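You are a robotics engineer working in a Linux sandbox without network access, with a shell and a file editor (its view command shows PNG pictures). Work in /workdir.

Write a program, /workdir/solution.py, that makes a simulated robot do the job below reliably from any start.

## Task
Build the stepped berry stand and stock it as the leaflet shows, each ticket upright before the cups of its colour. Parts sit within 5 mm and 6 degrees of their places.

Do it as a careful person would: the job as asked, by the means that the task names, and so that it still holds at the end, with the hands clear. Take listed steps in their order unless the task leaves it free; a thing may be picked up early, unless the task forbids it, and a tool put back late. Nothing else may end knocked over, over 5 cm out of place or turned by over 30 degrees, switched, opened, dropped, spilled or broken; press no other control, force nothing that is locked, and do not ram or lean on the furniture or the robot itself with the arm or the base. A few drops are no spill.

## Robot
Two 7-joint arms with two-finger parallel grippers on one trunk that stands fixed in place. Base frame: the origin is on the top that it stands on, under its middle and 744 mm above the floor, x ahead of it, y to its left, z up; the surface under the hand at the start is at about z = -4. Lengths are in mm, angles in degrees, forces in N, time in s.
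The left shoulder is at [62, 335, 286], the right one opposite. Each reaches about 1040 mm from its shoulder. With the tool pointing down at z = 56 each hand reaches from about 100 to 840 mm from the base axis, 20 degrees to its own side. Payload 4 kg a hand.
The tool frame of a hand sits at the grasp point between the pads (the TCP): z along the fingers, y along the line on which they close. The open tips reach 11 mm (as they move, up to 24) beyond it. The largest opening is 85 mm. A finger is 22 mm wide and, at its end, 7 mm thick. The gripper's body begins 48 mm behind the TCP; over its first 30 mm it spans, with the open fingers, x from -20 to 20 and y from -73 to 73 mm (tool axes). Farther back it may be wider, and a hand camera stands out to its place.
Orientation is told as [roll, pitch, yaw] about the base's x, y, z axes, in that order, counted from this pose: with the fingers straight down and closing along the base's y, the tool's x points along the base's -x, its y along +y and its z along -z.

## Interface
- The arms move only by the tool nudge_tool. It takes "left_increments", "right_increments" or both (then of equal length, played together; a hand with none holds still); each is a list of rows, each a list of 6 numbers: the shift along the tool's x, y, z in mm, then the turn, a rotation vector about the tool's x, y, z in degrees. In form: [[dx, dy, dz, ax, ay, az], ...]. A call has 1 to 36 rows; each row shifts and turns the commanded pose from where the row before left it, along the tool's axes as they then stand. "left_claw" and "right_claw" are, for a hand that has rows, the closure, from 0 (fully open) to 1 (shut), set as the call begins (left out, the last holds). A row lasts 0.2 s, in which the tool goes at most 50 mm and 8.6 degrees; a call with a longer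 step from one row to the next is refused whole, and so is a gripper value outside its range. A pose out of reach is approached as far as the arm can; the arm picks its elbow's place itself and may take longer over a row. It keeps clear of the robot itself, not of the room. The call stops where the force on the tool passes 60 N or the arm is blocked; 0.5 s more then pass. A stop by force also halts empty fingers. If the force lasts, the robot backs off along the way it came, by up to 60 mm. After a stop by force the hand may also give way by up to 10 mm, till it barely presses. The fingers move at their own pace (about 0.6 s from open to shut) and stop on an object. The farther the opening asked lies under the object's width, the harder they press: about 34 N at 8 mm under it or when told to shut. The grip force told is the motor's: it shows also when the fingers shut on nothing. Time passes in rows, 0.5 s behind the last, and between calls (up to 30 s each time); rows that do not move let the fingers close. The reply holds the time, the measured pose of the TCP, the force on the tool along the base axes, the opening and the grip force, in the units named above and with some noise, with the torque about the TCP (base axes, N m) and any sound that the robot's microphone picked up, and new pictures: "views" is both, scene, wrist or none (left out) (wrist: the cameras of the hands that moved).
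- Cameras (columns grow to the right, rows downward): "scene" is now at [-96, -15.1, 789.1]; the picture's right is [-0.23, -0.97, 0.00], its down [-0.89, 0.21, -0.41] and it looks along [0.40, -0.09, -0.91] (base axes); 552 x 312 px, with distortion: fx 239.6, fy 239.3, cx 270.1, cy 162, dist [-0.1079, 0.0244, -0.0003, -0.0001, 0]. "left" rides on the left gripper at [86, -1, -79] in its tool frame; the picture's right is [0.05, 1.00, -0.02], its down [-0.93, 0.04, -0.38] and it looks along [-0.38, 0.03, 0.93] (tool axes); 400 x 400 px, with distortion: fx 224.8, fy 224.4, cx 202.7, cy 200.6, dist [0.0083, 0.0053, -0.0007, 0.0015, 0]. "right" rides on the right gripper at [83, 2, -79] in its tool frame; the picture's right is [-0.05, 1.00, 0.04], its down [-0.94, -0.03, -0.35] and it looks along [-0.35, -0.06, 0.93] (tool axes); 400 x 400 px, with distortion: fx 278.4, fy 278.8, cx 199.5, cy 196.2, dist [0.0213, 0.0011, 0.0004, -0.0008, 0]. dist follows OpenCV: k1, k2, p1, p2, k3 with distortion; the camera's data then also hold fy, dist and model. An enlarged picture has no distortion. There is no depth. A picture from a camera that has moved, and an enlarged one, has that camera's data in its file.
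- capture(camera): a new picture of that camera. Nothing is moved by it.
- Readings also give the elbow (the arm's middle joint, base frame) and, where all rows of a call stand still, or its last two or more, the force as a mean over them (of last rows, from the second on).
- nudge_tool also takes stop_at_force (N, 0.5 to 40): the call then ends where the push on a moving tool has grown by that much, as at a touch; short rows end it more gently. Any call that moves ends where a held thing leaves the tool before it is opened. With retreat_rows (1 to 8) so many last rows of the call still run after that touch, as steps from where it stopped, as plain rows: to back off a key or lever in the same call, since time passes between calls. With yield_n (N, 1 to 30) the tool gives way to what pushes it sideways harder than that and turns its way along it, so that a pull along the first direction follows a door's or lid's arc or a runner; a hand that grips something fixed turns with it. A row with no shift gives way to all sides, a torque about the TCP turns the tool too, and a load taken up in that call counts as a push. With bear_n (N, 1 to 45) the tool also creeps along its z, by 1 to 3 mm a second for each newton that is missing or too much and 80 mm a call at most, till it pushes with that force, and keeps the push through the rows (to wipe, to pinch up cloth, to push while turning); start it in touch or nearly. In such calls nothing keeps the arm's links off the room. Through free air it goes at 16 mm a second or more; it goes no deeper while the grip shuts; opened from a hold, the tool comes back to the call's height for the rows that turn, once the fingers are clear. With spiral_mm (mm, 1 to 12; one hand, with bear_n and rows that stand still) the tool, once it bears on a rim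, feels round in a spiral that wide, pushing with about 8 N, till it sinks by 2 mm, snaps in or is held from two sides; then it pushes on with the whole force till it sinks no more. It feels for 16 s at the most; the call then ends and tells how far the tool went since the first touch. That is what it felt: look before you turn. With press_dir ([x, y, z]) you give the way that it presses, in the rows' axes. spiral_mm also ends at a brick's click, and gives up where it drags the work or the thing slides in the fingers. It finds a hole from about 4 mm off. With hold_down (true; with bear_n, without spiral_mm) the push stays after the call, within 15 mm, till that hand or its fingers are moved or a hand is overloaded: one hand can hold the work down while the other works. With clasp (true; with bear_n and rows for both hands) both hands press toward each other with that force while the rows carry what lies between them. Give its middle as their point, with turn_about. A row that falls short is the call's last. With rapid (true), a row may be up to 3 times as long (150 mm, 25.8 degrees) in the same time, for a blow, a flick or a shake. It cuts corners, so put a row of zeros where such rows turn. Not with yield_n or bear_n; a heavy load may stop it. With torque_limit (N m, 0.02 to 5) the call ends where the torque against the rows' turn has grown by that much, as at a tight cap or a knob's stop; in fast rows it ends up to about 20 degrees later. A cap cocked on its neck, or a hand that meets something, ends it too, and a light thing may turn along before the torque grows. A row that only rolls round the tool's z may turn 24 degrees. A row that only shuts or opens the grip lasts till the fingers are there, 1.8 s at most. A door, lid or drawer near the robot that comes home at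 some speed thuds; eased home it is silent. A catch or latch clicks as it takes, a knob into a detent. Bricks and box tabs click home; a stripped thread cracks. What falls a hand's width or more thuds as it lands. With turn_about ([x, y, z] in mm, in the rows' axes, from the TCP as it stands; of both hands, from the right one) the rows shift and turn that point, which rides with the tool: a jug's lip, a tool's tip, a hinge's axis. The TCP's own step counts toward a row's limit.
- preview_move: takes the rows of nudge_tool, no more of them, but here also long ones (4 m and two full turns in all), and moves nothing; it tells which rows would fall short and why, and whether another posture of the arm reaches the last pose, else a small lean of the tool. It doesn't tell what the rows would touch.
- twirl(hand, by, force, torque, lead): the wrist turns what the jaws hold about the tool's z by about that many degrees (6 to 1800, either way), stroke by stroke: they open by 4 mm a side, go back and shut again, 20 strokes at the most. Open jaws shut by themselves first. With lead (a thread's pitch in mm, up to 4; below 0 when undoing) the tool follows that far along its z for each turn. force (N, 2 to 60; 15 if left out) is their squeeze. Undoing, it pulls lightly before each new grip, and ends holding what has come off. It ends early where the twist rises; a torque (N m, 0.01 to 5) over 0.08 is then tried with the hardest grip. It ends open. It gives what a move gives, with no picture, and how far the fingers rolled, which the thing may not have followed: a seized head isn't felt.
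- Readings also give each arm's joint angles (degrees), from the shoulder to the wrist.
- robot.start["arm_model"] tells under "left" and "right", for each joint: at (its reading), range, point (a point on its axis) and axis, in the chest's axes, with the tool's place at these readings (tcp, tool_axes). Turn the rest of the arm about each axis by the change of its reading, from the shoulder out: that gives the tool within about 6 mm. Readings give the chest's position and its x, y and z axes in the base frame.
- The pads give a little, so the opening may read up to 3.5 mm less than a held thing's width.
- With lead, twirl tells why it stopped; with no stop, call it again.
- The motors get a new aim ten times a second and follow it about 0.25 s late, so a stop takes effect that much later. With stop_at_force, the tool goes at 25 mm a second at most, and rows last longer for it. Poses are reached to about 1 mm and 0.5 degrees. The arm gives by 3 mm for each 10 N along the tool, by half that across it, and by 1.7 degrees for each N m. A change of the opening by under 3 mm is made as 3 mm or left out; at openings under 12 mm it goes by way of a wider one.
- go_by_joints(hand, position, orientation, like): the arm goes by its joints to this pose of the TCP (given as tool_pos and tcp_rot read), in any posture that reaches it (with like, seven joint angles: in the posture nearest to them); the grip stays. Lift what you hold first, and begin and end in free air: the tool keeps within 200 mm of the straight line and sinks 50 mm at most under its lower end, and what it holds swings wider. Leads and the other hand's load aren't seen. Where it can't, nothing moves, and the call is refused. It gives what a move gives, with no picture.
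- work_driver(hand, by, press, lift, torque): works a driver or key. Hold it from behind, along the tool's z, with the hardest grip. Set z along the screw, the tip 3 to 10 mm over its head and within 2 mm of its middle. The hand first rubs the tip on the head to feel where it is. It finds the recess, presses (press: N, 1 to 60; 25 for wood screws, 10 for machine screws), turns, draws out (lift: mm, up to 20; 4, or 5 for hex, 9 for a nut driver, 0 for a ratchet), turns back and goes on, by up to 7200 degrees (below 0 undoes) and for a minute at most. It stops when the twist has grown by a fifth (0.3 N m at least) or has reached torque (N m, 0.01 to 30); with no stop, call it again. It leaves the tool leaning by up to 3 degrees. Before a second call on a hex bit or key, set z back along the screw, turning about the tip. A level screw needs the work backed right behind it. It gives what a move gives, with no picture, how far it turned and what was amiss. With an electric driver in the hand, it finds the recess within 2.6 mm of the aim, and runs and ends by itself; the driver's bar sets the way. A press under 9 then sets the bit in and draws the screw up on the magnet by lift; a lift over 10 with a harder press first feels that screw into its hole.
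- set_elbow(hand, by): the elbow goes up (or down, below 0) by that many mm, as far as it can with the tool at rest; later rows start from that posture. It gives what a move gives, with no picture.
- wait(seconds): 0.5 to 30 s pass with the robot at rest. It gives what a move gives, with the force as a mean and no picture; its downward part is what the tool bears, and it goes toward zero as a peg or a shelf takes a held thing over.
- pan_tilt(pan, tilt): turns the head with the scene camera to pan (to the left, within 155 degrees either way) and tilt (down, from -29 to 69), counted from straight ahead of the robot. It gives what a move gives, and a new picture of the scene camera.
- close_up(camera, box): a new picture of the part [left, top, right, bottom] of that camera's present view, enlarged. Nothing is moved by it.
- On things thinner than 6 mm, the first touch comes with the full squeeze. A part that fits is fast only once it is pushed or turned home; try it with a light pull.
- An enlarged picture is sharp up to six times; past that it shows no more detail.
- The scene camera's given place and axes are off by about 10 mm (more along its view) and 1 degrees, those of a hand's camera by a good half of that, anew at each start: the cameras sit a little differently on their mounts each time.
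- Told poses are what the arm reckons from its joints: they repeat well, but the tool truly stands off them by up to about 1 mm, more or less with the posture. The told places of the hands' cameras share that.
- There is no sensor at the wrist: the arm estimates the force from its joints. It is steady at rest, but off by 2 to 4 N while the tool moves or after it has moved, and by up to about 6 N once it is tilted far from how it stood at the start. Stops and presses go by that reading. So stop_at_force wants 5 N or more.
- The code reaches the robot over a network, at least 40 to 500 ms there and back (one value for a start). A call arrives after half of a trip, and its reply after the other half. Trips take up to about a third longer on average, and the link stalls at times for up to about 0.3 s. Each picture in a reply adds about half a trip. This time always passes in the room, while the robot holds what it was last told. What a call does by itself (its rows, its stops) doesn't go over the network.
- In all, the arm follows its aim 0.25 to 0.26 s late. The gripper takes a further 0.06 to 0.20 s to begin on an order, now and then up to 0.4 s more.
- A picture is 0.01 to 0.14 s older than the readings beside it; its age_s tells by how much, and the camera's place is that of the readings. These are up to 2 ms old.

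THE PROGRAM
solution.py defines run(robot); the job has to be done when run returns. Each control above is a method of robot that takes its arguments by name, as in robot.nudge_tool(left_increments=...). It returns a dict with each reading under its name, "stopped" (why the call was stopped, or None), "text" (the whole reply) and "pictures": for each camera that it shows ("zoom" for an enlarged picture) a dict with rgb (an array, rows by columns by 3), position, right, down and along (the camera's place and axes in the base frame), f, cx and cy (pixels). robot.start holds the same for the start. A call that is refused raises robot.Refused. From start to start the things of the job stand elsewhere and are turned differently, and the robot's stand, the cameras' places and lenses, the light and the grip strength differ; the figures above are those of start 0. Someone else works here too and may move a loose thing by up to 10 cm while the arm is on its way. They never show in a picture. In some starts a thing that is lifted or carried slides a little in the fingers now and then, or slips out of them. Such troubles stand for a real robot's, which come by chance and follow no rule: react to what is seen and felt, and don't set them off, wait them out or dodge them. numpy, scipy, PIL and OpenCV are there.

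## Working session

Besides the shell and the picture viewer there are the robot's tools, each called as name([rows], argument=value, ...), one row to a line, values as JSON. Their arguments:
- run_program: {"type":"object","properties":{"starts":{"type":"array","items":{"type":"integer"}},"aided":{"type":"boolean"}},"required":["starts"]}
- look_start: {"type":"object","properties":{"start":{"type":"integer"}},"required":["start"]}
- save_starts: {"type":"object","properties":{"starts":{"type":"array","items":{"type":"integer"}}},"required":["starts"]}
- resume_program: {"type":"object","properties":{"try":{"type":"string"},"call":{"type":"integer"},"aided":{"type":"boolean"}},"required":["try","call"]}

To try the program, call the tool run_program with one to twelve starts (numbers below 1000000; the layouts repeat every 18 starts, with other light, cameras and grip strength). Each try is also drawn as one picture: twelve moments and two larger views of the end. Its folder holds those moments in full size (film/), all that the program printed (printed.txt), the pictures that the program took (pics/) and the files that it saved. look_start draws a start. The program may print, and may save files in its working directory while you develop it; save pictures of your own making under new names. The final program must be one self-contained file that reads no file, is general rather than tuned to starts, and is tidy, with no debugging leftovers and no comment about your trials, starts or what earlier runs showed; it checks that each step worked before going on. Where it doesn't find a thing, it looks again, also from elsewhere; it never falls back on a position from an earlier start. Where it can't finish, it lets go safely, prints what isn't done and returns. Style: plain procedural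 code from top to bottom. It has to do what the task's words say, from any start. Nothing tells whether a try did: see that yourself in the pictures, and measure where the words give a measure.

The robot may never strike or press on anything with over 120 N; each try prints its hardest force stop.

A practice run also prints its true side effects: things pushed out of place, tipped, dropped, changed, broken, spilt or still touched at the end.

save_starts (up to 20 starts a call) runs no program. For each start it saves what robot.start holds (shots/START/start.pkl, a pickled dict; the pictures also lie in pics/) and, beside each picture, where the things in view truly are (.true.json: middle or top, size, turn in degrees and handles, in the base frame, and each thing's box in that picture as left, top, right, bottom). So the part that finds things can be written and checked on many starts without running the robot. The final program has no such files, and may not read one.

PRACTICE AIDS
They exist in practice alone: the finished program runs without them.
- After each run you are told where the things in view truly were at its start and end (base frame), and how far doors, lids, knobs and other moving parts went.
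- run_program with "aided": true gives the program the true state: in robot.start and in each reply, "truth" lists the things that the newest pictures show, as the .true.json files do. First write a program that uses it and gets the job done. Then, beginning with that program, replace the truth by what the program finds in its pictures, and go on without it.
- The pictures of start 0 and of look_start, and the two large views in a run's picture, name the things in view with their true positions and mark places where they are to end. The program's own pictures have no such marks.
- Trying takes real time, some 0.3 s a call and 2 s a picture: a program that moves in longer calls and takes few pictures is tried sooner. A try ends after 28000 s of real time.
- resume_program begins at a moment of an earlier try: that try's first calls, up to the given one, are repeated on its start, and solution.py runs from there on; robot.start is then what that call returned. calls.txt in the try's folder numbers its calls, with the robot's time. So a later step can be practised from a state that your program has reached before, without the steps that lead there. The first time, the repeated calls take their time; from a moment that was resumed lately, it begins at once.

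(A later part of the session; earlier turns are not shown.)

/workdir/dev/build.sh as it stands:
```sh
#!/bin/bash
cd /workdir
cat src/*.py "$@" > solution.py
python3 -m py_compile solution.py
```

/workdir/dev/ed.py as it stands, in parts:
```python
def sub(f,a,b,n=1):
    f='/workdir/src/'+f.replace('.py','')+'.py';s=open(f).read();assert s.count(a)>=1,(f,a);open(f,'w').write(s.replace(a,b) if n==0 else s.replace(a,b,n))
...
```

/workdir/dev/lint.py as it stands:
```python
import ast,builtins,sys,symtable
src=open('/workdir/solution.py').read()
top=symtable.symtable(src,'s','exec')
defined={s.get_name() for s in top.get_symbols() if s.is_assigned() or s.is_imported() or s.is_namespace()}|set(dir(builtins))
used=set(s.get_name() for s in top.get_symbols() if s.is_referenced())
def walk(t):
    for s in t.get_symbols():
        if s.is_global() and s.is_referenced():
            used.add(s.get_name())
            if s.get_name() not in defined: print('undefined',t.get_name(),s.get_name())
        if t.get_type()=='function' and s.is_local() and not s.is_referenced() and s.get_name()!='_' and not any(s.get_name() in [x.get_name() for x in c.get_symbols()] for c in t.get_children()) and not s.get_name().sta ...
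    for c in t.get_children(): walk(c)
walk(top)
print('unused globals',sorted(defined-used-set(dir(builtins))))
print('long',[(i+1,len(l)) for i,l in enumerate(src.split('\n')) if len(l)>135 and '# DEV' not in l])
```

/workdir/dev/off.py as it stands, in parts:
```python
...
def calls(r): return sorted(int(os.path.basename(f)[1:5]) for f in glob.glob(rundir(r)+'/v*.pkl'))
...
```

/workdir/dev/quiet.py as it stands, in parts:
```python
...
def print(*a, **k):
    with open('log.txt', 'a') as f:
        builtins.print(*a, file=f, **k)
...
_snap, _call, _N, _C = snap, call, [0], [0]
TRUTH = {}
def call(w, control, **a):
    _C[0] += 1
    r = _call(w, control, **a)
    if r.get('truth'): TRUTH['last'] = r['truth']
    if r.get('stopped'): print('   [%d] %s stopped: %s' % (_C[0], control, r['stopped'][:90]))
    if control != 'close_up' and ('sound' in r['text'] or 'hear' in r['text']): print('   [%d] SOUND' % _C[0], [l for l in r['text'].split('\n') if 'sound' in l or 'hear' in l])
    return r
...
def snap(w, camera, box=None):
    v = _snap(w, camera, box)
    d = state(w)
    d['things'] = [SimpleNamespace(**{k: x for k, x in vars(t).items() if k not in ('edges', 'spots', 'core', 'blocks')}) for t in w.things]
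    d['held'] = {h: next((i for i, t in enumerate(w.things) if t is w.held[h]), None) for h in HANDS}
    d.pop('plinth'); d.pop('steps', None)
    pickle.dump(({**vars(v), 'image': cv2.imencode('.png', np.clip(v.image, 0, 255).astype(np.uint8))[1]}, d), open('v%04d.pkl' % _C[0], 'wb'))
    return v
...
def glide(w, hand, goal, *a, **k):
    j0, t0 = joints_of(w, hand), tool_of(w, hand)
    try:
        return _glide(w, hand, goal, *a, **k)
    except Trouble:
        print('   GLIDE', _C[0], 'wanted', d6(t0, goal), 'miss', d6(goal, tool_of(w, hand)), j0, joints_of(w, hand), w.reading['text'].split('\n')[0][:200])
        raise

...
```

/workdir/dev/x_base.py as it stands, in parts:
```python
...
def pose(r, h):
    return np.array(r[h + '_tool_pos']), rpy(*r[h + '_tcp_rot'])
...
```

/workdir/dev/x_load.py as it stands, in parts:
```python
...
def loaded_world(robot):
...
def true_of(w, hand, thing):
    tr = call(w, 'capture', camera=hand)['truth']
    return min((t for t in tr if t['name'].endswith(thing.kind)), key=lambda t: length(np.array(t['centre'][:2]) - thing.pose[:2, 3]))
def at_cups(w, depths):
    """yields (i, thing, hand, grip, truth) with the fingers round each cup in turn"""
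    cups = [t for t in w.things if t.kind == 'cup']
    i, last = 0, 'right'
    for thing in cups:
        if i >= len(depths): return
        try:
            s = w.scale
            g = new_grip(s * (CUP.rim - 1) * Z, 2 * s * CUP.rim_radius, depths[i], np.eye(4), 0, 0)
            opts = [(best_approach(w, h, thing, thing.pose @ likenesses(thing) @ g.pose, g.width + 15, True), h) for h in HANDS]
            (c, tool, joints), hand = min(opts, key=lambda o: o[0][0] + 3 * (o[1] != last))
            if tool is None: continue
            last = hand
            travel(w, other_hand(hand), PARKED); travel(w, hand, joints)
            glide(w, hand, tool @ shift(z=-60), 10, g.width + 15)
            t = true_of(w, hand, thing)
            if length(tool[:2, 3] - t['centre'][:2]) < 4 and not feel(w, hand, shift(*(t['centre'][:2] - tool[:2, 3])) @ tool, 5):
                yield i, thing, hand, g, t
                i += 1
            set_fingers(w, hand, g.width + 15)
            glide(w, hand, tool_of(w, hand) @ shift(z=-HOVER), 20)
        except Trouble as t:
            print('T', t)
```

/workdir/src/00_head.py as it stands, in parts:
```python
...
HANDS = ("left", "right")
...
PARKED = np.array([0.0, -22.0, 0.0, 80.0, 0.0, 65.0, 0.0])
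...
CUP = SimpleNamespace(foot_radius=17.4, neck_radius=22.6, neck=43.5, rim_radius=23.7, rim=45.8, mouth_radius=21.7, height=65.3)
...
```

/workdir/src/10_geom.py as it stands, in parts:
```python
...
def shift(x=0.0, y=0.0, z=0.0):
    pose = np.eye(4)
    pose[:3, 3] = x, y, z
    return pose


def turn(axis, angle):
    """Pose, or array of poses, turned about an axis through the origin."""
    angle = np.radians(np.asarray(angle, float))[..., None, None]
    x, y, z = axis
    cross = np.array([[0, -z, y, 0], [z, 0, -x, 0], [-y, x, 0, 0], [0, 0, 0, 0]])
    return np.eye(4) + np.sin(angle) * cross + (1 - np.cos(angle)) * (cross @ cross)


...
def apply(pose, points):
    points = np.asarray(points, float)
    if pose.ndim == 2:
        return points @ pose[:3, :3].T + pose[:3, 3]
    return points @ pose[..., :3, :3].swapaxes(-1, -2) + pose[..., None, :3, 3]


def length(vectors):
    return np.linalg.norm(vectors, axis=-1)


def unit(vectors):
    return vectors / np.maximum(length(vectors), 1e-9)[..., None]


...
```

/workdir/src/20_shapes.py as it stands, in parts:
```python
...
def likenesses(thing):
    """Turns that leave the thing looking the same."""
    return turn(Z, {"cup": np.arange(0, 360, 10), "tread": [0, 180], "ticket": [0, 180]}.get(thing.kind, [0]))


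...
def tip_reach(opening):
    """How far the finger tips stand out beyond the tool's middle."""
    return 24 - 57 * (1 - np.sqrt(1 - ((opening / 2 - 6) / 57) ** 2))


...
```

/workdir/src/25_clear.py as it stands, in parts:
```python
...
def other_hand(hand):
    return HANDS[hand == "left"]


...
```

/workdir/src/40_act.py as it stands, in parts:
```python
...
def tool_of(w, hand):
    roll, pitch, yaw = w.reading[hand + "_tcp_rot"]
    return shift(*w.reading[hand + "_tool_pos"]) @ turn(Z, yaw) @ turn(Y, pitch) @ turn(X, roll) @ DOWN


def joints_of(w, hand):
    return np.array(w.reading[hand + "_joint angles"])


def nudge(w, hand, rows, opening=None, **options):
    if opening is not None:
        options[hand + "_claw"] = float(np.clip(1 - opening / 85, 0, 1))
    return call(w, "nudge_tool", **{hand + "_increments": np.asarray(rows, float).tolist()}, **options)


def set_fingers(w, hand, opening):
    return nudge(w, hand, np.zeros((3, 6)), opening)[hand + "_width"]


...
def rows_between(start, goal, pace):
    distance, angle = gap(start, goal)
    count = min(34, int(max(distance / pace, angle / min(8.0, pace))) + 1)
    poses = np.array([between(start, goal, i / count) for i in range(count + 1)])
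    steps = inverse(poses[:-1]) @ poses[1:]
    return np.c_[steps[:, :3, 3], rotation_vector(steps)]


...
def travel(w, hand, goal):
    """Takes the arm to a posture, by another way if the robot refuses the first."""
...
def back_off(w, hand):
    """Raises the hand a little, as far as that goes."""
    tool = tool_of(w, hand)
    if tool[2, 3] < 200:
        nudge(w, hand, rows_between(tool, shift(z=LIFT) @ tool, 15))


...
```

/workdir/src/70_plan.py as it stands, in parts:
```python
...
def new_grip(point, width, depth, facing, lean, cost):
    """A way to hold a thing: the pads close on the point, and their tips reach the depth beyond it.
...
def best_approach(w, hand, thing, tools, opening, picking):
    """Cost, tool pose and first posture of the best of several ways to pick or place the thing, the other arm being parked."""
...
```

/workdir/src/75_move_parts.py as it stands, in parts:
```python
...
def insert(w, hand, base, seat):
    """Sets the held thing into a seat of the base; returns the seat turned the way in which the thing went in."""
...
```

```bash
cd /workdir && python3 - <<'EOF'
import sys;sys.path.insert(0,'dev')
from ed import *
sub('dev/quiet.py',"""    r = _call(w, control, **a)
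""","""    j0 = control == 'go_by_joints' and joints_of(w, a['hand'])
    try:
        r = _call(w, control, **a)
    except Refusal as e:
        print('   [%d] WHY' % _C[0], str(e)[:230]); raise
    if control == 'go_by_joints' and (r['stopped'] or np.abs(joints_of(w, a['hand']) - a['like']).max() > 8 or length(tool_of(w, a['hand'])[:3, 3] - a['position']) > 5):
        print('   [%d] ODD' % _C[0], a['hand'], j0, np.array(a['like']), joints_of(w, a['hand']), np.array(a['position']), tool_of(w, a['hand'])[:3, 3], joints_of(w, other_hand(a['hand'])), r['text'].split('clock')[0][:300])
""") if False else None
print(open('dev/ed.py').read())
EOF
```

```text
def sub(f,a,b,n=1):
    f='/workdir/src/'+f.replace('.py','')+'.py';s=open(f).read();assert s.count(a)>=1,(f,a);open(f,'w').write(s.replace(a,b) if n==0 else s.replace(a,b,n))
def cut(f,a,b,new):
    f='/workdir/src/'+f.replace('.py','')+'.py';s=open(f).read();i=s.index(a);j=s.index(b,i+1) if b else len(s);open(f,'w').write(s[:i]+new+s[j:])
```

```bash
cd /workdir && python3 - <<'EOF'
s=open('dev/quiet.py').read()
s=s.replace("""    r = _call(w, control, **a)
""","""    j0 = control == 'go_by_joints' and joints_of(w, a['hand'])
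    try:
        r = _call(w, control, **a)
    except Refusal as e:
        print('   [%d] WHY' % _C[0], str(e)[:230]); raise
    if control == 'go_by_joints' and (r['stopped'] or np.abs(joints_of(w, a['hand']) - a['like']).max() > 8 or length(tool_of(w, a['hand'])[:3, 3] - a['position']) > 5):
        print('   [%d] ODD' % _C[0], a['hand'], j0, np.array(a['like']), joints_of(w, a['hand']), np.array(a['position']), tool_of(w, a['hand'])[:3, 3], joints_of(w, other_hand(a['hand'])), r['text'].split('clock')[0][:300])
""")
open('dev/quiet.py','w').write(s)
EOF
cat > dev/x_cup5.py <<'EOF'
def run(robot):
    w = loaded_world(robot)
    def sf(hand, o, n=3):
        return nudge(w, hand, np.zeros((n, 6)), o)
    for i, thing, hand, g, t in at_cups(w, [20] * 9):
        out = []
        for k in range(12):
            stop = False
            if k == 0 or i % 2: sf(hand, g.width + 1.7)
            a = sf(hand, g.width - 1.5)
            r = sf(hand, g.width - 4.56)
            out.append('%.1f/%.1f>%.1f/%.1f' % (g.width - a[hand + '_width'], a[hand + '_grip_force'], g.width - r[hand + '_width'], r[hand + '_grip_force']))
            if r['stopped'] or a['stopped']:
                out.append('BREAK%d' % bool(a['stopped']))
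                if r[hand + '_grip_force'] < 0.6: break
        print(thing.colour[0], hand[0], t['centre'][:2], i % 2, ' '.join(out))
EOF
dev/build.sh dev/quiet.py dev/x_load.py dev/x_cup5.py && python3 dev/lint.py | grep undef
```

```text
(no output)
```

run_program(starts=[79,1], aided=true)

```text
start 79: the program ran to its end; ended at 303 s after 150 calls; force stops 0; side effects: bs cranberry0 broken; bs blueberry0 broken; bs blueberry1 broken; bs blueberry2 broken; bs gooseberry0 broken; picture: runs/040_start79/film.png
truly, at the start (base frame, mm): grooved plinth middle [368.0, -36.0, 8.0], turned -97.0 degrees; stepped side middle [561.0, 278.0, 58.0], turned 63.0 degrees; stepped side middle [608.0, 254.0, 58.0], turned 63.0 degrees; cup tread middle [201.0, 293.0, -3.0], turned 81.0 degrees; cup tread middle [319.0, 358.0, -3.0], turned -102.0 degrees; cup tread middle [445.0, 294.0, -3.0], turned -105.0 degrees; cranberry cup middle [177.0, -87.0, 26.0], turned 75.0 degrees; cranberry cup middle [353.0, -294.0, 26.0], turned -91.0 degrees; cranberry cup middle [265.0, -329.0, 26.0], turned 169.0 degrees; cranberry ticket middle [439.0, -354.0, 16.0], turned -99.0 degrees; blueberry cup middle [531.0, -307.0, 26.0], turned 112.0 degrees; blueberry cup middle [609.0, -430.0, 26.0], turned 5.0 degrees; blueberry cup middle [174.0, -217.0, 26.0], turned 99.0 degrees; blueberry ticket middle [427.0, -433.0, 16.0], turned 81.0 degrees; gooseberry cup middle [147.0, 110.0, 26.0], turned -50.0 degrees; gooseberry cup middle [154.0, -368.0, 26.0], turned 163.0 degrees
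truly, at the end (base frame, mm): grooved plinth middle [368.0, -36.0, 8.0], turned -97.0 degrees; stepped side middle [561.0, 278.0, 58.0], turned 63.0 degrees; stepped side middle [608.0, 254.0, 58.0], turned 63.0 degrees; cup tread middle [201.0, 293.0, -3.0], turned 81.0 degrees; cup tread middle [319.0, 358.0, -3.0], turned -102.0 degrees; cup tread middle [445.0, 294.0, -3.0], turned -105.0 degrees; cranberry cup middle [177.0, -87.0, 26.0], turned 74.0 degrees; cranberry cup middle [352.0, -295.0, 26.0], turned -93.0 degrees; cranberry cup middle [224.0, -285.0, 26.0], turned 169.0 degrees; cranberry ticket middle [439.0, -354.0, 16.0], turned -99.0 degrees; blueberry cup middle [531.0, -306.0, 26.0], turned 111.0 degrees; blueberry cup middle [610.0, -429.0, 26.0], turned 6.0 degrees; blueberry cup middle [174.0, -217.0, 26.0], turned 100.0 degrees; blueberry ticket middle [427.0, -433.0, 16.0], turned 81.0 degrees; gooseberry cup middle [147.0, 111.0, 26.0], turned -50.0 degrees; gooseberry cup middle [154.0, -368.0, 26.0], turned 163.0 degrees

start 1: the program ran to its end; ended at 286 s after 183 calls; force stops 0; side effects: bs cranberry1 broken; bs cranberry2 broken; bs blueberry0 broken; bs blueberry1 broken; bs blueberry2 broken; bs gooseberry0 broken; picture: runs/040_start1/film.png
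truly, at the start (base frame, mm): grooved plinth middle [323.0, -140.0, 7.0], turned 13.0 degrees; stepped side middle [459.0, 112.0, 51.0], turned 94.0 degrees; stepped side middle [506.0, 116.0, 51.0], turned 94.0 degrees; cup tread middle [131.0, 145.0, -3.0], turned -84.0 degrees; cup tread middle [270.0, 125.0, -3.0], turned -66.0 degrees; cup tread middle [366.0, 202.0, -3.0], turned -78.0 degrees; cranberry cup middle [541.0, -188.0, 22.0], turned 81.0 degrees; cranberry cup middle [433.0, -444.0, 22.0], turned 171.0 degrees; cranberry cup middle [228.0, -596.0, 22.0], turned -173.0 degrees; cranberry ticket middle [536.0, -380.0, 14.0], turned -85.0 degrees; blueberry cup middle [272.0, -333.0, 22.0], turned 169.0 degrees; blueberry cup middle [320.0, -533.0, 22.0], turned -99.0 degrees; blueberry cup middle [625.0, -427.0, 22.0], turned 10.0 degrees; blueberry ticket middle [530.0, -310.0, 14.0], turned 95.0 degrees; gooseberry cup middle [442.0, -379.0, 22.0], turned -29.0 degrees; gooseberry cup middle [282.0, -401.0, 22.0], turned 88.0 degrees
truly, at the end (base frame, mm): grooved plinth middle [323.0, -140.0, 7.0], turned 13.0 degrees; stepped side middle [459.0, 112.0, 51.0], turned 94.0 degrees; stepped side middle [506.0, 116.0, 51.0], turned 94.0 degrees; cup tread middle [131.0, 145.0, -3.0], turned -84.0 degrees; cup tread middle [270.0, 125.0, -3.0], turned -66.0 degrees; cup tread middle [366.0, 202.0, -3.0], turned -78.0 degrees; cranberry cup middle [541.0, -189.0, 22.0], turned 81.0 degrees; cranberry cup middle [434.0, -443.0, 22.0], turned 172.0 degrees; cranberry cup middle [229.0, -596.0, 22.0], turned -172.0 degrees; cranberry ticket middle [536.0, -380.0, 14.0], turned -85.0 degrees; blueberry cup middle [273.0, -333.0, 22.0], turned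 169.0 degrees; blueberry cup middle [320.0, -534.0, 22.0], turned -98.0 degrees; blueberry cup middle [626.0, -428.0, 22.0], turned 11.0 degrees; blueberry ticket middle [530.0, -310.0, 14.0], turned 95.0 degrees; gooseberry cup middle [443.0, -380.0, 22.0], turned -29.0 degrees; gooseberry cup middle [282.0, -401.0, 22.0], turned 88.0 degrees
```

```bash
cd /workdir && cat runs/040_start*/log.txt | grep -v "held thing left" | sed 's/  */ /g' | cut -c1-600
```

```text
020_start1 1.0 70.6
r r [433.0, -444.0] 0 1.7/0.2>4.1/3.3 1.3/0.1>4.5/4.2 0.9/0.2>4.9/4.0 1.3/0.1>3.7/1.6 0.9/0.1>4.9/3.7 1.3/0.0>4.1/2.0 1.3/1.0>3.7/1.9 0.9/0.0>5.3/4.4 1.7/0.3>4.1/1.9 1.7/0.1>4.1/1.8 1.3/0.1>4.1/1.6 1.3/0.0>3.7/0.2 BREAK0
g r [442.0, -379.0] 1 1.7/0.5>3.7/3.6 1.3/0.1>4.5/4.1 0.9/0.8>4.5/5.3 0.9/0.1>4.5/4.6 0.9/0.1>5.3/4.8 1.7/0.2>4.1/1.9 1.3/0.3>4.1/1.3 1.3/0.6>4.1/1.4 1.3/0.2>3.7/1.8 1.3/0.1>4.1/0.0 BREAK0
b r [625.0, -427.0] 0 0.9/0.2>4.1/1.8 1.3/0.0>4.1/2.0 1.3/0.2>3.7/2.1 0.9/0.8>3.3/0.1 BREAK0
r r [541.0, -188.0] 1 1.3/0.3>4.1/4.2 0.9/0.1>4.1/2.9 1.3/0.1>4.5/3.4 0.9/0.0>4.9/4.9 1.3/0.0>3.7/1.5 0.9/0.1>4.9/4.1 1.7/0.1>4.1/2.7 1.3/0.1>4.1/1.7 1.3/0.0>4.1/2.1 0.9/0.4>5.3/4.3 0.9/0.0>5.3/4.3 0.9/0.1>4.5/2.4
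 [133] ODD left [ 0.7 -22.1 0.2 80.1 0.7 64.9 -0.6] [ 70.72 96.02 4.78 -14.82 -5.69 118.8 64.94] [ 70.1 82.2 -6.2 15.2 5.8 101.2 64.6] [ 256.53 -261.14 -2.14] [ 265.5 -265.9 11.1] [ 1. -22. 0.6 80. 0.4 64.9 -0.1] 
T the left arm fell short
b r [320.0, -533.0] 0 1.7/0.6>4.5/4.5 0.9/0.0>3.7/0.0 BREAK0
r r [228.0, -596.0] 1 1.3/0.5>4.1/0.0 BREAK0
b l [272.0, -333.0] 0 1.3/0.1>4.5/3.9 0.9/0.0>4.9/4.6 1.7/0.0>4.1/1.5 1.3/0.1>3.7/1.8 1.3/0.0>5.3/4.4 0.9/0.1>4.9/3.6 1.7/0.3>4.1/1.9 1.3/0.1>4.1/0.1 BREAK0
035_start79 0.8 73.2
b r [609.0, -430.0] 0 0.7/0.8>4.0/3.6 1.5/0.5>3.7/3.2 0.7/0.2>4.0/4.1 1.5/0.1>4.0/3.0 1.2/0.0>5.6/5.1 1.2/0.1>4.5/0.4 BREAK0
r r [353.0, -294.0] 1 1.2/0.5>3.7/2.4 1.2/0.4>4.0/3.9 1.5/0.6>4.0/2.9 1.2/0.5>4.5/3.1 1.5/0.3>4.0/2.9 1.2/0.0>5.6/6.2 1.2/0.0>5.6/5.2 1.2/0.0>5.6/4.8 1.2/0.1>5.3/3.5 2.1/0.2>4.5/2.2 1.5/0.0>4.0/1.6 1.2/0.0>4.0/1.1
g r [147.0, 110.0] 0 1.2/0.5>5.6/4.9 1.2/0.2>4.0/0.0 BREAK0
b r [531.0, -307.0] 1 1.2/0.5>4.0/4.4 1.5/0.6>4.0/3.4 1.2/0.6>4.5/4.7 1.5/0.4>4.0/3.0 1.2/0.5>5.6/5.7 1.2/0.1>3.1/0.1 BREAK0
r l [177.0, -87.0] 0 0.7/0.1>4.0/3.9 1.2/0.2>4.0/3.2 1.2/0.5>4.5/3.4 1.5/0.1>4.0/2.7 1.2/0.5>3.7/0.2 BREAK0
b l [174.0, -217.0] 1 1.5/0.3>4.0/3.5 1.2/0.5>4.5/0.1 BREAK0
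```

```bash
cd /workdir && cat > /tmp/a.py <<'EOF'
import re,numpy as np
for r in ('040_start79','040_start1'):
    C=[l.split() for l in open(f'/workdir/runs/{r}/calls.txt')]
    t=np.array([float(c[1]) for c in C]); names=[c[3] for c in C]
    caps=[i for i,n in enumerate(names) if n=='capture']
    lines=[l for l in open(f'/workdir/runs/{r}/log.txt') if re.match(r'[rgb] [lr] ',l)]
    for c,l in zip(caps,lines):
        m=l.split('] ')[1].split(); mode=int(m[0]); i=c+2; out=[]
        k=0
        for tok in m[1:]:
            if tok.startswith('BREAK'): out.append('B'); continue
            if k==0 or mode: i+=1
            out.append('[%.1f %.1f]%s'%(t[i]-t[i-1],t[i+1]-t[i],tok.split('>')[1])); i+=2; k+=1
        print(' '.join(out))
EOF
python3 /tmp/a.py
```

```text
[4.3 2.5]4.0/3.6 [1.5 3.8]3.7/3.2 [1.5 2.0]4.0/4.1 [0.5 1.8]4.0/3.0 [2.3 3.9]5.6/5.1 [1.5 1.9]4.5/0.4 B
[3.9 1.5]3.7/2.4 [0.4 4.1]4.0/3.9 [1.6 1.7]4.0/2.9 [1.8 1.6]4.5/3.1 [1.5 1.8]4.0/2.9 [1.9 1.7]5.6/6.2 [1.8 2.1]5.6/5.2 [1.5 2.0]5.6/4.8 [3.8 2.0]5.3/3.5 [1.8 1.7]4.5/2.2 [1.8 1.8]4.0/1.6 [1.9 1.8]4.0/1.1
[1.6 1.7]5.6/4.9 [1.6 1.8]4.0/0.0 B
[1.6 1.8]4.0/4.4 [1.6 1.8]4.0/3.4 [1.6 1.9]4.5/4.7 [1.5 2.0]4.0/3.0 [1.5 1.8]5.6/5.7 [1.6 1.8]3.1/0.1 B
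[1.6 1.8]4.0/3.9 [1.9 2.2]4.0/3.2 [1.8 2.2]4.5/3.4 [4.0 1.5]4.0/2.7 [2.0 0.5]3.7/0.2 B
[1.5 2.0]4.0/3.5 [2.0 1.8]4.5/0.1 B
[1.1 1.4]4.1/3.3 [1.2 1.4]4.5/4.2 [1.2 1.1]4.9/4.0 [1.4 1.2]3.7/1.6 [1.2 1.2]4.9/3.7 [1.3 1.2]4.1/2.0 [1.2 1.2]3.7/1.9 [1.1 1.2]5.3/4.4 [1.4 1.2]4.1/1.9 [1.2 1.1]4.1/1.8 [1.2 1.2]4.1/1.6 [1.2 1.6]3.7/0.2 B
[1.2 1.4]3.7/3.6 [1.2 1.4]4.5/4.1 [1.2 1.2]4.5/5.3 [1.1 1.7]4.5/4.6 [1.2 1.2]5.3/4.8 [1.2 1.2]4.1/1.9 [1.2 1.1]4.1/1.3 [1.2 1.2]4.1/1.4 [1.2 1.4]3.7/1.8 [1.1 1.5]4.1/0.0 B
[1.2 1.4]4.1/1.8 [1.2 1.2]4.1/2.0 [1.2 1.2]3.7/2.1 [1.2 1.6]3.3/0.1 B
[1.2 1.4]4.1/4.2 [1.2 1.2]4.1/2.9 [1.2 1.3]4.5/3.4 [1.2 1.2]4.9/4.9 [1.1 1.2]3.7/1.5 [1.2 1.1]4.9/4.1 [1.2 1.2]4.1/2.7 [1.1 1.2]4.1/1.7 [1.2 1.2]4.1/2.1 [1.2 1.2]5.3/4.3 [1.2 1.2]5.3/4.3 [1.2 1.2]4.5/2.4
[1.2 1.4]4.5/4.5 [1.2 1.5]3.7/0.0 B
[1.2 1.4]4.1/0.0 B
[1.2 1.6]4.5/3.9 [1.1 1.2]4.9/4.6 [1.8 1.2]4.1/1.5 [1.1 1.7]3.7/1.8 [1.2 1.2]5.3/4.4 [1.4 1.2]4.9/3.6 [1.4 1.2]4.1/1.9 [1.3 1.6]4.1/0.1 B
```

```bash
cd /workdir && grep -n "def tip_reach" -A4 src/*.py | cut -d- -f3-; cat > dev/x_cup6.py <<'EOF'
PLAN = [(0, 11, 3.5, 18), (24, 10, 3.5, 18), (-36, 10, 3.5, 26), (0, 11, 3.0, 18), (15, 10, 3.5, 18), (-24, 10, 3.5, 30), (36, 10, 3.5, 16)]
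def run(robot):
    w = loaded_world(robot)
    def sf(hand, o, n=3):
        return nudge(w, hand, np.zeros((n, 6)), o)
    for i, thing, hand, g, t in at_cups(w, [-14] * len(PLAN)):
        lean, off, squeeze, down = PLAN[i]
        top = tool_of(w, hand)
        o = g.width - squeeze
        for k in range(2):
            t = true_of(w, hand, thing)
            rim = np.r_[t['centre'][:2], w.table + CUP.rim * w.scale]
            R = shift(*-top[:3, 3]) @ top @ turn(Y, -abs(lean))
            corners = apply(R, np.array([[11, 0, tip_reach(o)], [-11, 0, tip_reach(o)]]))
            low = corners[np.argmin(corners[:, 2] + [0, 1e-3])]
            other = corners[np.argmax(corners[:, 2] + [0, 1e-3])]
            away = unit((low - other) * [1, 1, 0]) * (1 if lean >= 0 else -1)
            at = shift(*(rim + away * off - low)) @ R
            out = []
            try:
                glide(w, hand, shift(z=14) @ at, 6, o)
                for d in (-3, 3, 8, 13, down):
                    rows = rows_between(tool_of(w, hand), shift(z=-d) @ at, 1.2)
                    r = nudge(w, hand, np.vstack([rows, np.zeros((1, 6))]), stop_at_force=18)
                    out.append('%.0f:%.1f/%.1f F%.0f%s' % (at[2, 3] - tool_of(w, hand)[2, 3], g.width - r[hand + '_width'], r[hand + '_grip_force'], r[hand + '_wrist_force'][2], '!' * bool(r['stopped'])))
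                    if r['stopped'] or r[hand + '_wrist_force'][2] > 25: break
                snap(w, hand)
                t1 = true_of(w, hand, thing); p = tool_of(w, hand)
                r = nudge(w, hand, np.vstack([rows_between(p, shift(z=15) @ p, 4), np.zeros((8, 6))]))
                t2 = true_of(w, hand, thing)
                out.append('moved %.0f lift %.0f tilt %.0f f %.1f' % (length(np.array(t1['centre']) - t['centre']), t2['centre'][2] - t['centre'][2], t2['tilt'], r[hand + '_grip_force']))
                nudge(w, hand, rows_between(tool_of(w, hand), shift(z=1) @ p, 4))
                sf(hand, g.width + 12)
                glide(w, hand, shift(z=14) @ at, 8)
            except Trouble as e:
                out.append(str(e)[:50])
            print(thing.colour[0], hand[0], t['centre'][:2], PLAN[i], ' '.join(out))
        glide(w, hand, top, 8)
EOF
dev/build.sh dev/quiet.py dev/x_load.py dev/x_cup6.py && python3 dev/lint.py | grep undef; grep -n "def postures" -B1 -A32 src/10_geom.py | cut -d- -f2- | cut -c1-170;  grep -n "def joint_room" -A8 src/10_geom.py | cut -d- -f2- | cut -c1-170; grep -n "def follow" -A18 src/10_geom.py | cut -d- -f2- | cut -c1-170;  grep -n "def read_arm" -A18 src/10_geom.py | cut -d- -f2- | cut -c1-170
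```

```text
src/20_shapes.py:190:def tip_reach(opening):
    """How far the finger tips stand out beyond the tool's middle."""
    return 24 - 57 * (1 - np.sqrt(1 - ((opening / 2 - 6) / 57) ** 2))



117:def postures(arm, poses, swivels):
    """Joint angles for tool poses, the elbow swung from its highest place by the given angles."""
    upper, fore, hand = arm.links
    reach = poses[:, :3, 3] - hand * poses[:, :3, 2] - arm.shoulder
    span = np.clip(length(reach), 1.1 * (upper - fore), 0.999 * (upper + fore))
    along = unit(reach)
    side = unit(np.cross(Z, along))
    out = (upper ** 2 - fore ** 2 + span ** 2) / (2 * span)
    swivels = np.radians(swivels)[:, None]
    elbow = along * out[:, None] + np.sqrt(upper ** 2 - out ** 2)[:, None] * (
        np.cos(swivels) * np.cross(along, side) + np.sin(swivels) * side)
    sense = np.where((elbow[:, :2] * along[:, :2]).sum(1) < 0, -1.0, 1.0)
    frame = np.tile(np.eye(4), (len(poses), 1, 1))
    joints = []
    for link, sign in ((elbow, sense), (along * span[:, None] - elbow, 1.0), (poses[:, :3, 2], None)):
        x, y, z = np.einsum("nij,ni->jn", frame[:, :3, :3], link)
        if sign is None:
            sign = np.where(x < -np.abs(y), -1.0, 1.0)
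        joints += [bearing(sign * x, sign * y), sign * bearing(z, np.hypot(x, y))]
        frame = frame @ turn(Z, joints[-2]) @ turn(Y, joints[-1])
    rest = frame[:, :3, :3].swapaxes(1, 2) @ poses[:, :3, :3] @ arm.upright[:3, :3].T
    joints.append(bearing(rest[:, 0, 0], rest[:, 1, 0]))
    joints, reached = follow(arm, np.stack(joints, 1) * arm.signs, poses, 2)
    return wrap(joints), reached


def joint_room(arm, joints):
    """Degrees left to the nearest joint limit; a nearly straight or sharply bent elbow counts as close to one."""
    room = np.minimum(joints - arm.limits[:, 0], arm.limits[:, 1] - joints).min(-1)
    return np.minimum(room, np.interp(joints[..., 3], [14, 75, 132, 140, 144], [0, 61, 4, 3, 0]))


143:def joint_room(arm, joints):
    """Degrees left to the nearest joint limit; a nearly straight or sharply bent elbow counts as close to one."""
    room = np.minimum(joints - arm.limits[:, 0], arm.limits[:, 1] - joints).min(-1)
    return np.minimum(room, np.interp(joints[..., 3], [14, 75, 132, 140, 144], [0, 61, 4, 3, 0]))


104:def follow(arm, joints, poses, rounds=3):
    """Least joint motion that brings the tool to nearby poses, and whether it gets there."""
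    joints = np.array(np.atleast_2d(joints), float)
    for _ in range(rounds + 1):
        tool, places, axes = chain(arm, joints)
        miss = np.c_[(poses[..., :3, 3] - tool[:, :3, 3]) / 1000,
                     np.radians(rotation_vector(poses[..., :3, :3] @ tool[:, :3, :3].swapaxes(1, 2)))]
        rates = np.concatenate([np.cross(axes, tool[:, None, :3, 3] - places) / 1000, axes], 2)
        step = rates @ np.linalg.solve(rates.swapaxes(1, 2) @ rates + 1e-5 * np.eye(6), miss[..., None])
        joints += np.clip(np.degrees(step[..., 0]), -20, 20)
    return joints, length(miss) < 1.5e-3


def postures(arm, poses, swivels):
    """Joint angles for tool poses, the elbow swung from its highest place by the given angles."""
    upper, fore, hand = arm.links
    reach = poses[:, :3, 3] - hand * poses[:, :3, 2] - arm.shoulder
    span = np.clip(length(reach), 1.1 * (upper - fore), 0.999 * (upper + fore))
    along = unit(reach)
90:def read_arm(start, hand):
    model = start["arm_model"][hand]
    chest, tool = shift(*start["chest position"]), shift(*model["tcp"])
    chest[:3, :3] = Rotation.from_matrix(np.array(start["chest axes"]).T).as_matrix()
    tool[:3, :3] = Rotation.from_matrix(np.array(model["tool_axes"]).T).as_matrix()
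    arm = SimpleNamespace(chest=chest, tool=tool, at=np.array(model["at"]), limits=np.array(model["range"]),
                          points=np.array(model["point"]), axes=unit(np.array(model["axis"])))
    arm.upright, places, axes = (value[0] for value in chain(arm, np.zeros(7)))
    arm.signs = np.sign(axes @ (Y + Z))
    arm.shoulder = np.r_[places[0, :2], places[1, 2]]
    arm.links = np.diff([places[1, 2], places[3, 2], places[5, 2], arm.upright[2, 3]])
    return arm


def follow(arm, joints, poses, rounds=3):
    """Least joint motion that brings the tool to nearby poses, and whether it gets there."""
    joints = np.array(np.atleast_2d(joints), float)
    for _ in range(rounds + 1):
        tool, places, axes = chain(arm, joints)
```

```bash
cd /workdir && sed -i 's/if tool is None: continue/if c == np.inf: continue/' dev/x_load.py && dev/build.sh dev/quiet.py dev/x_load.py dev/x_cup6.py
```

```text
(no output)
```

run_program(starts=[79,1], aided=true)

```text
start 79: the program ran to its end; ended at 482 s after 241 calls; force stops 0; side effects: none; picture: runs/041_start79/film.png
truly, at the start (base frame, mm): grooved plinth middle [368.0, -36.0, 8.0], turned -97.0 degrees; stepped side middle [561.0, 278.0, 58.0], turned 63.0 degrees; stepped side middle [608.0, 254.0, 58.0], turned 63.0 degrees; cup tread middle [201.0, 293.0, -3.0], turned 81.0 degrees; cup tread middle [319.0, 358.0, -3.0], turned -102.0 degrees; cup tread middle [445.0, 294.0, -3.0], turned -105.0 degrees; cranberry cup middle [177.0, -87.0, 26.0], turned 75.0 degrees; cranberry cup middle [353.0, -294.0, 26.0], turned -91.0 degrees; cranberry cup middle [265.0, -329.0, 26.0], turned 169.0 degrees; cranberry ticket middle [439.0, -354.0, 16.0], turned -99.0 degrees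; blueberry cup middle [531.0, -307.0, 26.0], turned 112.0 degrees; blueberry cup middle [609.0, -430.0, 26.0], turned 5.0 degrees; blueberry cup middle [174.0, -217.0, 26.0], turned 99.0 degrees; blueberry ticket middle [427.0, -433.0, 16.0], turned 81.0 degrees; gooseberry cup middle [147.0, 110.0, 26.0], turned -50.0 degrees; gooseberry cup middle [154.0, -368.0, 26.0], turned 163.0 degrees
truly, at the end (base frame, mm): grooved plinth middle [368.0, -36.0, 8.0], turned -97.0 degrees; stepped side middle [561.0, 278.0, 58.0], turned 63.0 degrees; stepped side middle [608.0, 254.0, 58.0], turned 63.0 degrees; cup tread middle [201.0, 293.0, -3.0], turned 81.0 degrees; cup tread middle [319.0, 358.0, -3.0], turned -102.0 degrees; cup tread middle [445.0, 294.0, -3.0], turned -105.0 degrees; cranberry cup middle [178.0, -105.0, 26.0], turned 78.0 degrees; cranberry cup middle [356.0, -294.0, 26.0], turned -98.0 degrees; cranberry cup middle [265.0, -328.0, 26.0], turned 163.0 degrees; cranberry ticket middle [439.0, -354.0, 16.0], turned -99.0 degrees; blueberry cup middle [529.0, -306.0, 26.0], turned 103.0 degrees; blueberry cup middle [609.0, -430.0, 26.0], turned 5.0 degrees; blueberry cup middle [173.0, -215.0, 26.0], turned 103.0 degrees; blueberry ticket middle [427.0, -433.0, 16.0], turned 81.0 degrees; gooseberry cup middle [147.0, 110.0, 26.0], turned -50.0 degrees; gooseberry cup middle [154.0, -368.0, 26.0], turned 163.0 degrees

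start 1: the program ran to its end; ended at 321 s after 207 calls; force stops 0; side effects: none; picture: runs/041_start1/film.png
truly, at the start (base frame, mm): grooved plinth middle [323.0, -140.0, 7.0], turned 13.0 degrees; stepped side middle [459.0, 112.0, 51.0], turned 94.0 degrees; stepped side middle [506.0, 116.0, 51.0], turned 94.0 degrees; cup tread middle [131.0, 145.0, -3.0], turned -84.0 degrees; cup tread middle [270.0, 125.0, -3.0], turned -66.0 degrees; cup tread middle [366.0, 202.0, -3.0], turned -78.0 degrees; cranberry cup middle [541.0, -188.0, 22.0], turned 81.0 degrees; cranberry cup middle [433.0, -444.0, 22.0], turned 171.0 degrees; cranberry cup middle [228.0, -596.0, 22.0], turned -173.0 degrees; cranberry ticket middle [536.0, -380.0, 14.0], turned -85.0 degrees; blueberry cup middle [272.0, -333.0, 22.0], turned 169.0 degrees; blueberry cup middle [320.0, -533.0, 22.0], turned -99.0 degrees; blueberry cup middle [625.0, -427.0, 22.0], turned 10.0 degrees; blueberry ticket middle [530.0, -310.0, 14.0], turned 95.0 degrees; gooseberry cup middle [442.0, -379.0, 22.0], turned -29.0 degrees; gooseberry cup middle [282.0, -401.0, 22.0], turned 88.0 degrees
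truly, at the end (base frame, mm): grooved plinth middle [323.0, -140.0, 7.0], turned 13.0 degrees; stepped side middle [459.0, 112.0, 51.0], turned 94.0 degrees; stepped side middle [506.0, 116.0, 51.0], turned 94.0 degrees; cup tread middle [131.0, 145.0, -3.0], turned -84.0 degrees; cup tread middle [270.0, 125.0, -3.0], turned -66.0 degrees; cup tread middle [366.0, 202.0, -3.0], turned -78.0 degrees; cranberry cup middle [542.0, -188.0, 22.0], turned 76.0 degrees; cranberry cup middle [434.0, -444.0, 22.0], turned 168.0 degrees; cranberry cup middle [232.0, -604.0, 22.0], turned -175.0 degrees; cranberry ticket middle [536.0, -380.0, 14.0], turned -85.0 degrees; blueberry cup middle [272.0, -333.0, 22.0], turned 169.0 degrees; blueberry cup middle [319.0, -532.0, 22.0], turned -97.0 degrees; blueberry cup middle [625.0, -427.0, 22.0], turned 10.0 degrees; blueberry ticket middle [530.0, -310.0, 14.0], turned 95.0 degrees; gooseberry cup middle [486.0, -275.0, 22.0], turned -40.0 degrees; gooseberry cup middle [282.0, -401.0, 22.0], turned 88.0 degrees
```

```bash
cd /workdir && cat runs/041_start*/log.txt | grep -v "as was asked" | sed 's/  */ /g' | cut -c1-300
```

```text
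020_start1 1.0 70.6
r r [433.0, -444.0] (0, 11, 3.5, 18) -5:3.3/1.9 F7 3:3.3/3.7 F8 8:3.3/3.4 F8 13:3.3/3.0 F6 19:3.3/2.8 F6 moved 1 lift 13 tilt 0 f 2.2
r r [434.0, -443.0] (0, 11, 3.5, 18) -5:3.3/0.9 F3 2:3.3/2.3 F6 3:2.9/3.1 F3! moved 1 lift 14 tilt 0 f 1.8
g r [456.0, -319.0] (24, 10, 3.5, 18) -2:3.3/0.0 F-1 2:3.3/0.1 F-0 8:3.3/0.0 F0 13:3.3/0.0 F0 18:3.3/0.0 F-1 moved 126 lift 0 tilt 0 f 0.0
g r [435.0, -443.0] (24, 10, 3.5, 18) -3:3.3/0.5 F-1 1:2.9/1.8 F4 7:2.9/3.9 F6 14:2.9/3.5 F5 18:2.9/2.6 F5 moved 1 lift 13 tilt 0 f 1.6
 GLIDE 79 wanted [ -5.83 0.72 -3.02 -0. -36. 0. ] miss [ 0.5 -0.08 0.45 -0.2 5.1 -0.35] [-9.3 49.2 0.6 76. -0.3 55.2 -0.5] [ -9.7 80.2 1.7 13.5 -1.5 117.6 0. ] clock: 130.3
b r [625.0, -427.0] (-36, 10, 3.5, 26) the right hand fell short
 GLIDE 81 wanted [-0.46 0.08 -0.5 0.2 -5.1 0.35] miss [-0.13 -0.33 1.04 -0.2 5.1 -0.35] [ -9.7 80.2 1.7 13.5 -1.5 117.6 0. ] [ -9.6 79.7 1.7 14.8 -1.5 116.8 0. ] clock: 131.2
b r [625.0, -427.0] (-36, 10, 3.5, 26) the right hand fell short
r r [541.0, -188.0] (0, 11, 3.0, 18) -5:2.9/0.9 F5 1:2.9/2.8 F8 9:2.5/2.2 F6 13:2.9/2.2 F6 19:2.9/2.9 F5 moved 0 lift 13 tilt 0 f 1.6
r r [542.0, -188.0] (0, 11, 3.0, 18) -5:2.9/0.8 F5 2:2.5/3.2 F8 9:2.5/2.6 F6 13:2.5/2.4 F7 19:2.5/2.1 F5 moved 0 lift 13 tilt 0 f 0.7
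b r [320.0, -533.0] (15, 10, 3.5, 18) -3:3.7/0.7 F4 2:3.7/2.7 F7 7:3.3/3.2 F7 13:3.3/2.6 F7 18:3.3/2.2 F6 moved 1 lift 13 tilt 0 f 1.6
b r [319.0, -532.0] (15, 10, 3.5, 18) -4:3.7/0.2 F1 2:3.3/2.8 F5 7:3.3/3.0 F4 13:3.3/2.1 F5 18:3.3/2.0 F4 moved 1 lift 13 tilt 0 f 1.6
r r [228.0, -596.0] (-24, 10, 3.5, 30) -3:3.3/0.0 F-0 3:3.3/0.0 F-1 8:3.3/0.1 F-1 12:3.3/1.1 F0 29:3.3/1.8 F4 moved 6 lift 0 tilt 0 f 0.9
r r [230.0, -600.0] (-24, 10, 3.5, 30) -4:3.3/0.1 F1 3:3.3/0.0 F1 8:3.3/0.4 F-1 13:3.3/0.3 F1 29:2.9/2.0 F5 moved 4 lift 14 tilt 0 f 1.5
 GLIDE 202 wanted [ 14.06 -0.4 -4.23 0. -36. 0. ] miss [-8.09 0.47 10.48 0.09 30.3 -0.05] [ 75.6 67.9 13.7 34.6 -13.1 78.6 2.2] [ 72.4 81.6 17. 2.4 -17.3 102. -1.8] clock: 314.4
b l [272.0, -333.0] (36, 10, 3.5, 16) the left hand fell short
 GLIDE 204 wanted [ 12.27 -0.47 -4.97 -0.09 -30.3 0.05] miss [-8.28 0.46 10.74 -0.01 30.2 -0.02] [ 72.4 81.6 17. 2.4 -17.3 102. -1.8] [ 72.3 81.7 17. 2. -17.3 102.3 -1.9] clock: 315.4
b l [272.0, -333.0] (36, 10, 3.5, 16) the left hand fell short
035_start79 0.8 73.2
r l [265.0, -329.0] (0, 11, 3.5, 18) -6:3.7/2.1 F5 5:3.7/2.4 F4 8:3.7/1.7 F4 13:3.7/1.8 F2 18:3.7/2.4 F3 moved 0 lift 14 tilt 0 f 0.4
r l [265.0, -329.0] (0, 11, 3.5, 18) -3:3.7/1.1 F3 3:3.7/2.2 F3 5:3.1/4.4 F10 17:3.7/1.6 F3 18:3.7/1.6 F1 moved 1 lift 13 tilt 2 f 0.8
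 [54] nudge_tool stopped: stopped in row 6 (right hand): the arm was blocked (hand on something outside); the comman
 GLIDE 54 wanted [ 9.35 -0.75 -3.79 -0. -24. 0. ] miss [-15.44 0.48 3.91 -0.03 3.6 -0.14] [-10.5 46.9 -0.4 80.3 0.8 52.9 0. ] [-10.1 61. 0.2 51.3 0.3 88.1 0.5] clock: 117.2
b r [609.0, -430.0] (24, 10, 3.5, 18) stopped in row 6 (right hand): the arm was blocked
 [56] nudge_tool stopped: stopped in row 3 (right hand): the arm was blocked (hand on something outside); the comman
 GLIDE 56 wanted [15.66 -0.44 -2.93 0.03 -3.6 0.14] miss [-22.81 0.37 7.63 -0.23 2. -0.15] [-10.1 61. 0.2 51.3 0.3 88.1 0.5] [-10. 61.2 0.3 51.6 0.4 89.3 0.4] clock: 120.2
b r [609.0, -430.0] (24, 10, 3.5, 18) stopped in row 3 (right hand): the arm was blocked
r r [353.0, -294.0] (-36, 10, 3.5, 26) -4:2.9/0.0 F0 3:2.9/0.7 F0 8:2.9/0.6 F2 13:2.9/0.9 F1 27:2.9/0.7 F2 moved 1 lift 2 tilt 7 f 0.1
r r [356.0, -293.0] (-36, 10, 3.5, 26) -3:2.9/0.0 F-0 3:2.9/1.0 F-0 7:2.9/0.9 F2 13:2.9/1.0 F-0 26:2.9/0.9 F0 moved 0 lift 2 tilt 10 f 0.5
g r [147.0, 110.0] (0, 11, 3.0, 18) -3:2.9/2.0 F1 2:2.9/1.7 F3 9:2.3/1.6 F2 13:2.9/1.6 F2 18:2.3/1.5 F2 moved 0 lift 14 tilt 0 f 0.9
g r [147.0, 110.0] (0, 11, 3.0, 18) -4:2.3/2.5 F0 3:2.3/1.8 F1 8:2.3/1.3 F1 13:2.3/1.1 F1 18:2.3/1.4 F0 moved 0 lift 14 tilt 0 f 0.5
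b r [531.0, -307.0] (15, 10, 3.5, 18) -4:3.7/0.4 F1 2:3.1/2.5 F3 8:3.1/2.2 F2 11:3.1/2.7 F4 15:3.1/2.7 F10 moved 0 lift 9 tilt 2 f 1.6
b r [531.0, -307.0] (15, 10, 3.5, 18) -3:3.1/1.8 F3 3:3.1/1.8 F2 8:3.1/2.7 F1 13:3.1/1.8 F3 16:3.1/1.0 F6 moved 1 lift 0 tilt 0 f 0.7
r l [177.0, -87.0] (-24, 10, 3.5, 30) -3:3.7/0.1 F-1 3:3.7/0.1 F2 8:3.7/0.2 F2 13:3.7/0.5 F3 29:3.7/0.1 F1 moved 8 lift 0 tilt 0 f 0.0
r l [177.0, -95.0] (-24, 10, 3.5, 30) -3:3.7/0.1 F1 4:3.7/0.0 F1 7:3.7/0.0 F1 13:3.7/0.5 F2 30:3.7/0.7 F2 moved 9 lift 0 tilt 0 f 0.1
b l [174.0, -217.0] (36, 10, 3.5, 16) -4:3.7/0.1 F-3 4:3.7/1.4 F-0 7:3.1/1.8 F1 13:3.1/1.5 F1 15:3.1/2.0 F2 moved 3 lift 0 tilt 0 f 0.8
b l [173.0, -215.0] (36, 10, 3.5, 16) -3:3.1/0.6 F-1 3:3.1/0.9 F1 8:3.1/1.0 F0 13:3.1/1.3 F0 16:3.1/1.9 F1 moved 3 lift 0 tilt 0 f 0.2
```

```bash
cd /workdir && python3 - <<'EOF'
s=open('dev/x_load.py').read()
s=s[:s.index('def at_cups')]
open('dev/x_load.py','w').write(s)
EOF
cat > dev/x_cup7.py <<'EOF'
PLAN = [(0, 20), (24, 20), (36, 15), (48, 11), (12, 20), (0, 13), (58, 13), (36, 20)]
def run(robot):
    w = loaded_world(robot)
    cups = [t for t in w.things if t.kind == 'cup']
    last = 'right'
    for lean, depth in PLAN:
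        s = w.scale
        opts = []
        for thing in cups[:4]:
            for l in {lean, -lean}:
                g = new_grip(s * (CUP.rim - 1) * Z, 2 * s * CUP.rim_radius, depth, np.eye(4), l, 0)
                opts += [(best_approach(w, h, thing, thing.pose @ likenesses(thing) @ g.pose, g.width + 12, True), h, g, thing) for h in HANDS]
        (c, tool, joints), hand, g, thing = min(opts, key=lambda o: o[0][0] + 3 * (o[1] != last))
        if c == np.inf: continue
        cups = [x for x in cups if x is not thing]; last = hand
        out = []
        try:
            travel(w, other_hand(hand), PARKED); travel(w, hand, joints)
            for squeeze in (4.5, 5.5):
                glide(w, hand, shift(z=50) @ tool, 10, g.width - squeeze)
                t = true_of(w, hand, thing)
                if length(thing.pose[:2, 3] - t['centre'][:2]) > 12: out.append('moved'); break
                at = shift(*(t['centre'][:2] - thing.pose[:2, 3])) @ tool
                glide(w, hand, shift(z=34) @ at, 6)
                r = nudge(w, hand, np.vstack([rows_between(tool_of(w, hand), at, 1.5), np.zeros((1, 6))]), stop_at_force=20)
                out.append('| %.1f: left %.0f %.1f/%.1f F%.0f%s' % (squeeze, tool_of(w, hand)[2, 3] - at[2, 3], g.width - r[hand + '_width'], r[hand + '_grip_force'], r[hand + '_wrist_force'][2], '!' * bool(r['stopped'])))
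                snap(w, hand); t1 = min((x for x in TRUTH['last'] if x['name'].endswith('cup')), key=lambda x: length(np.array(x['centre']) - t['centre']))
                p = tool_of(w, hand)
                r = nudge(w, hand, np.vstack([rows_between(p, shift(z=12) @ p, 4), np.zeros((4, 6))]))
                r2 = call(w, 'wait', seconds=8)
                t2 = true_of(w, hand, thing)
                out.append('moved %.0f lift %.0f tilt %.0f f %.1f %.1f' % (length(np.array(t1['centre']) - t['centre']), t2['centre'][2] - t['centre'][2], t2['tilt'], r[hand + '_grip_force'], r2[hand + '_grip_force']))
                nudge(w, hand, rows_between(tool_of(w, hand), shift(z=1) @ p, 4))
                set_fingers(w, hand, g.width + 10)
                glide(w, hand, shift(z=50) @ tool, 10)
        except Trouble as e:
            out.append(str(e)[:50]); set_fingers(w, hand, g.width + 10); back_off(w, hand)
        print(thing.colour[0], hand[0], lean, depth, ' '.join(out))
EOF
dev/build.sh dev/quiet.py dev/x_load.py dev/x_cup7.py && python3 dev/lint.py | grep undef
```

```text
(no output)
```

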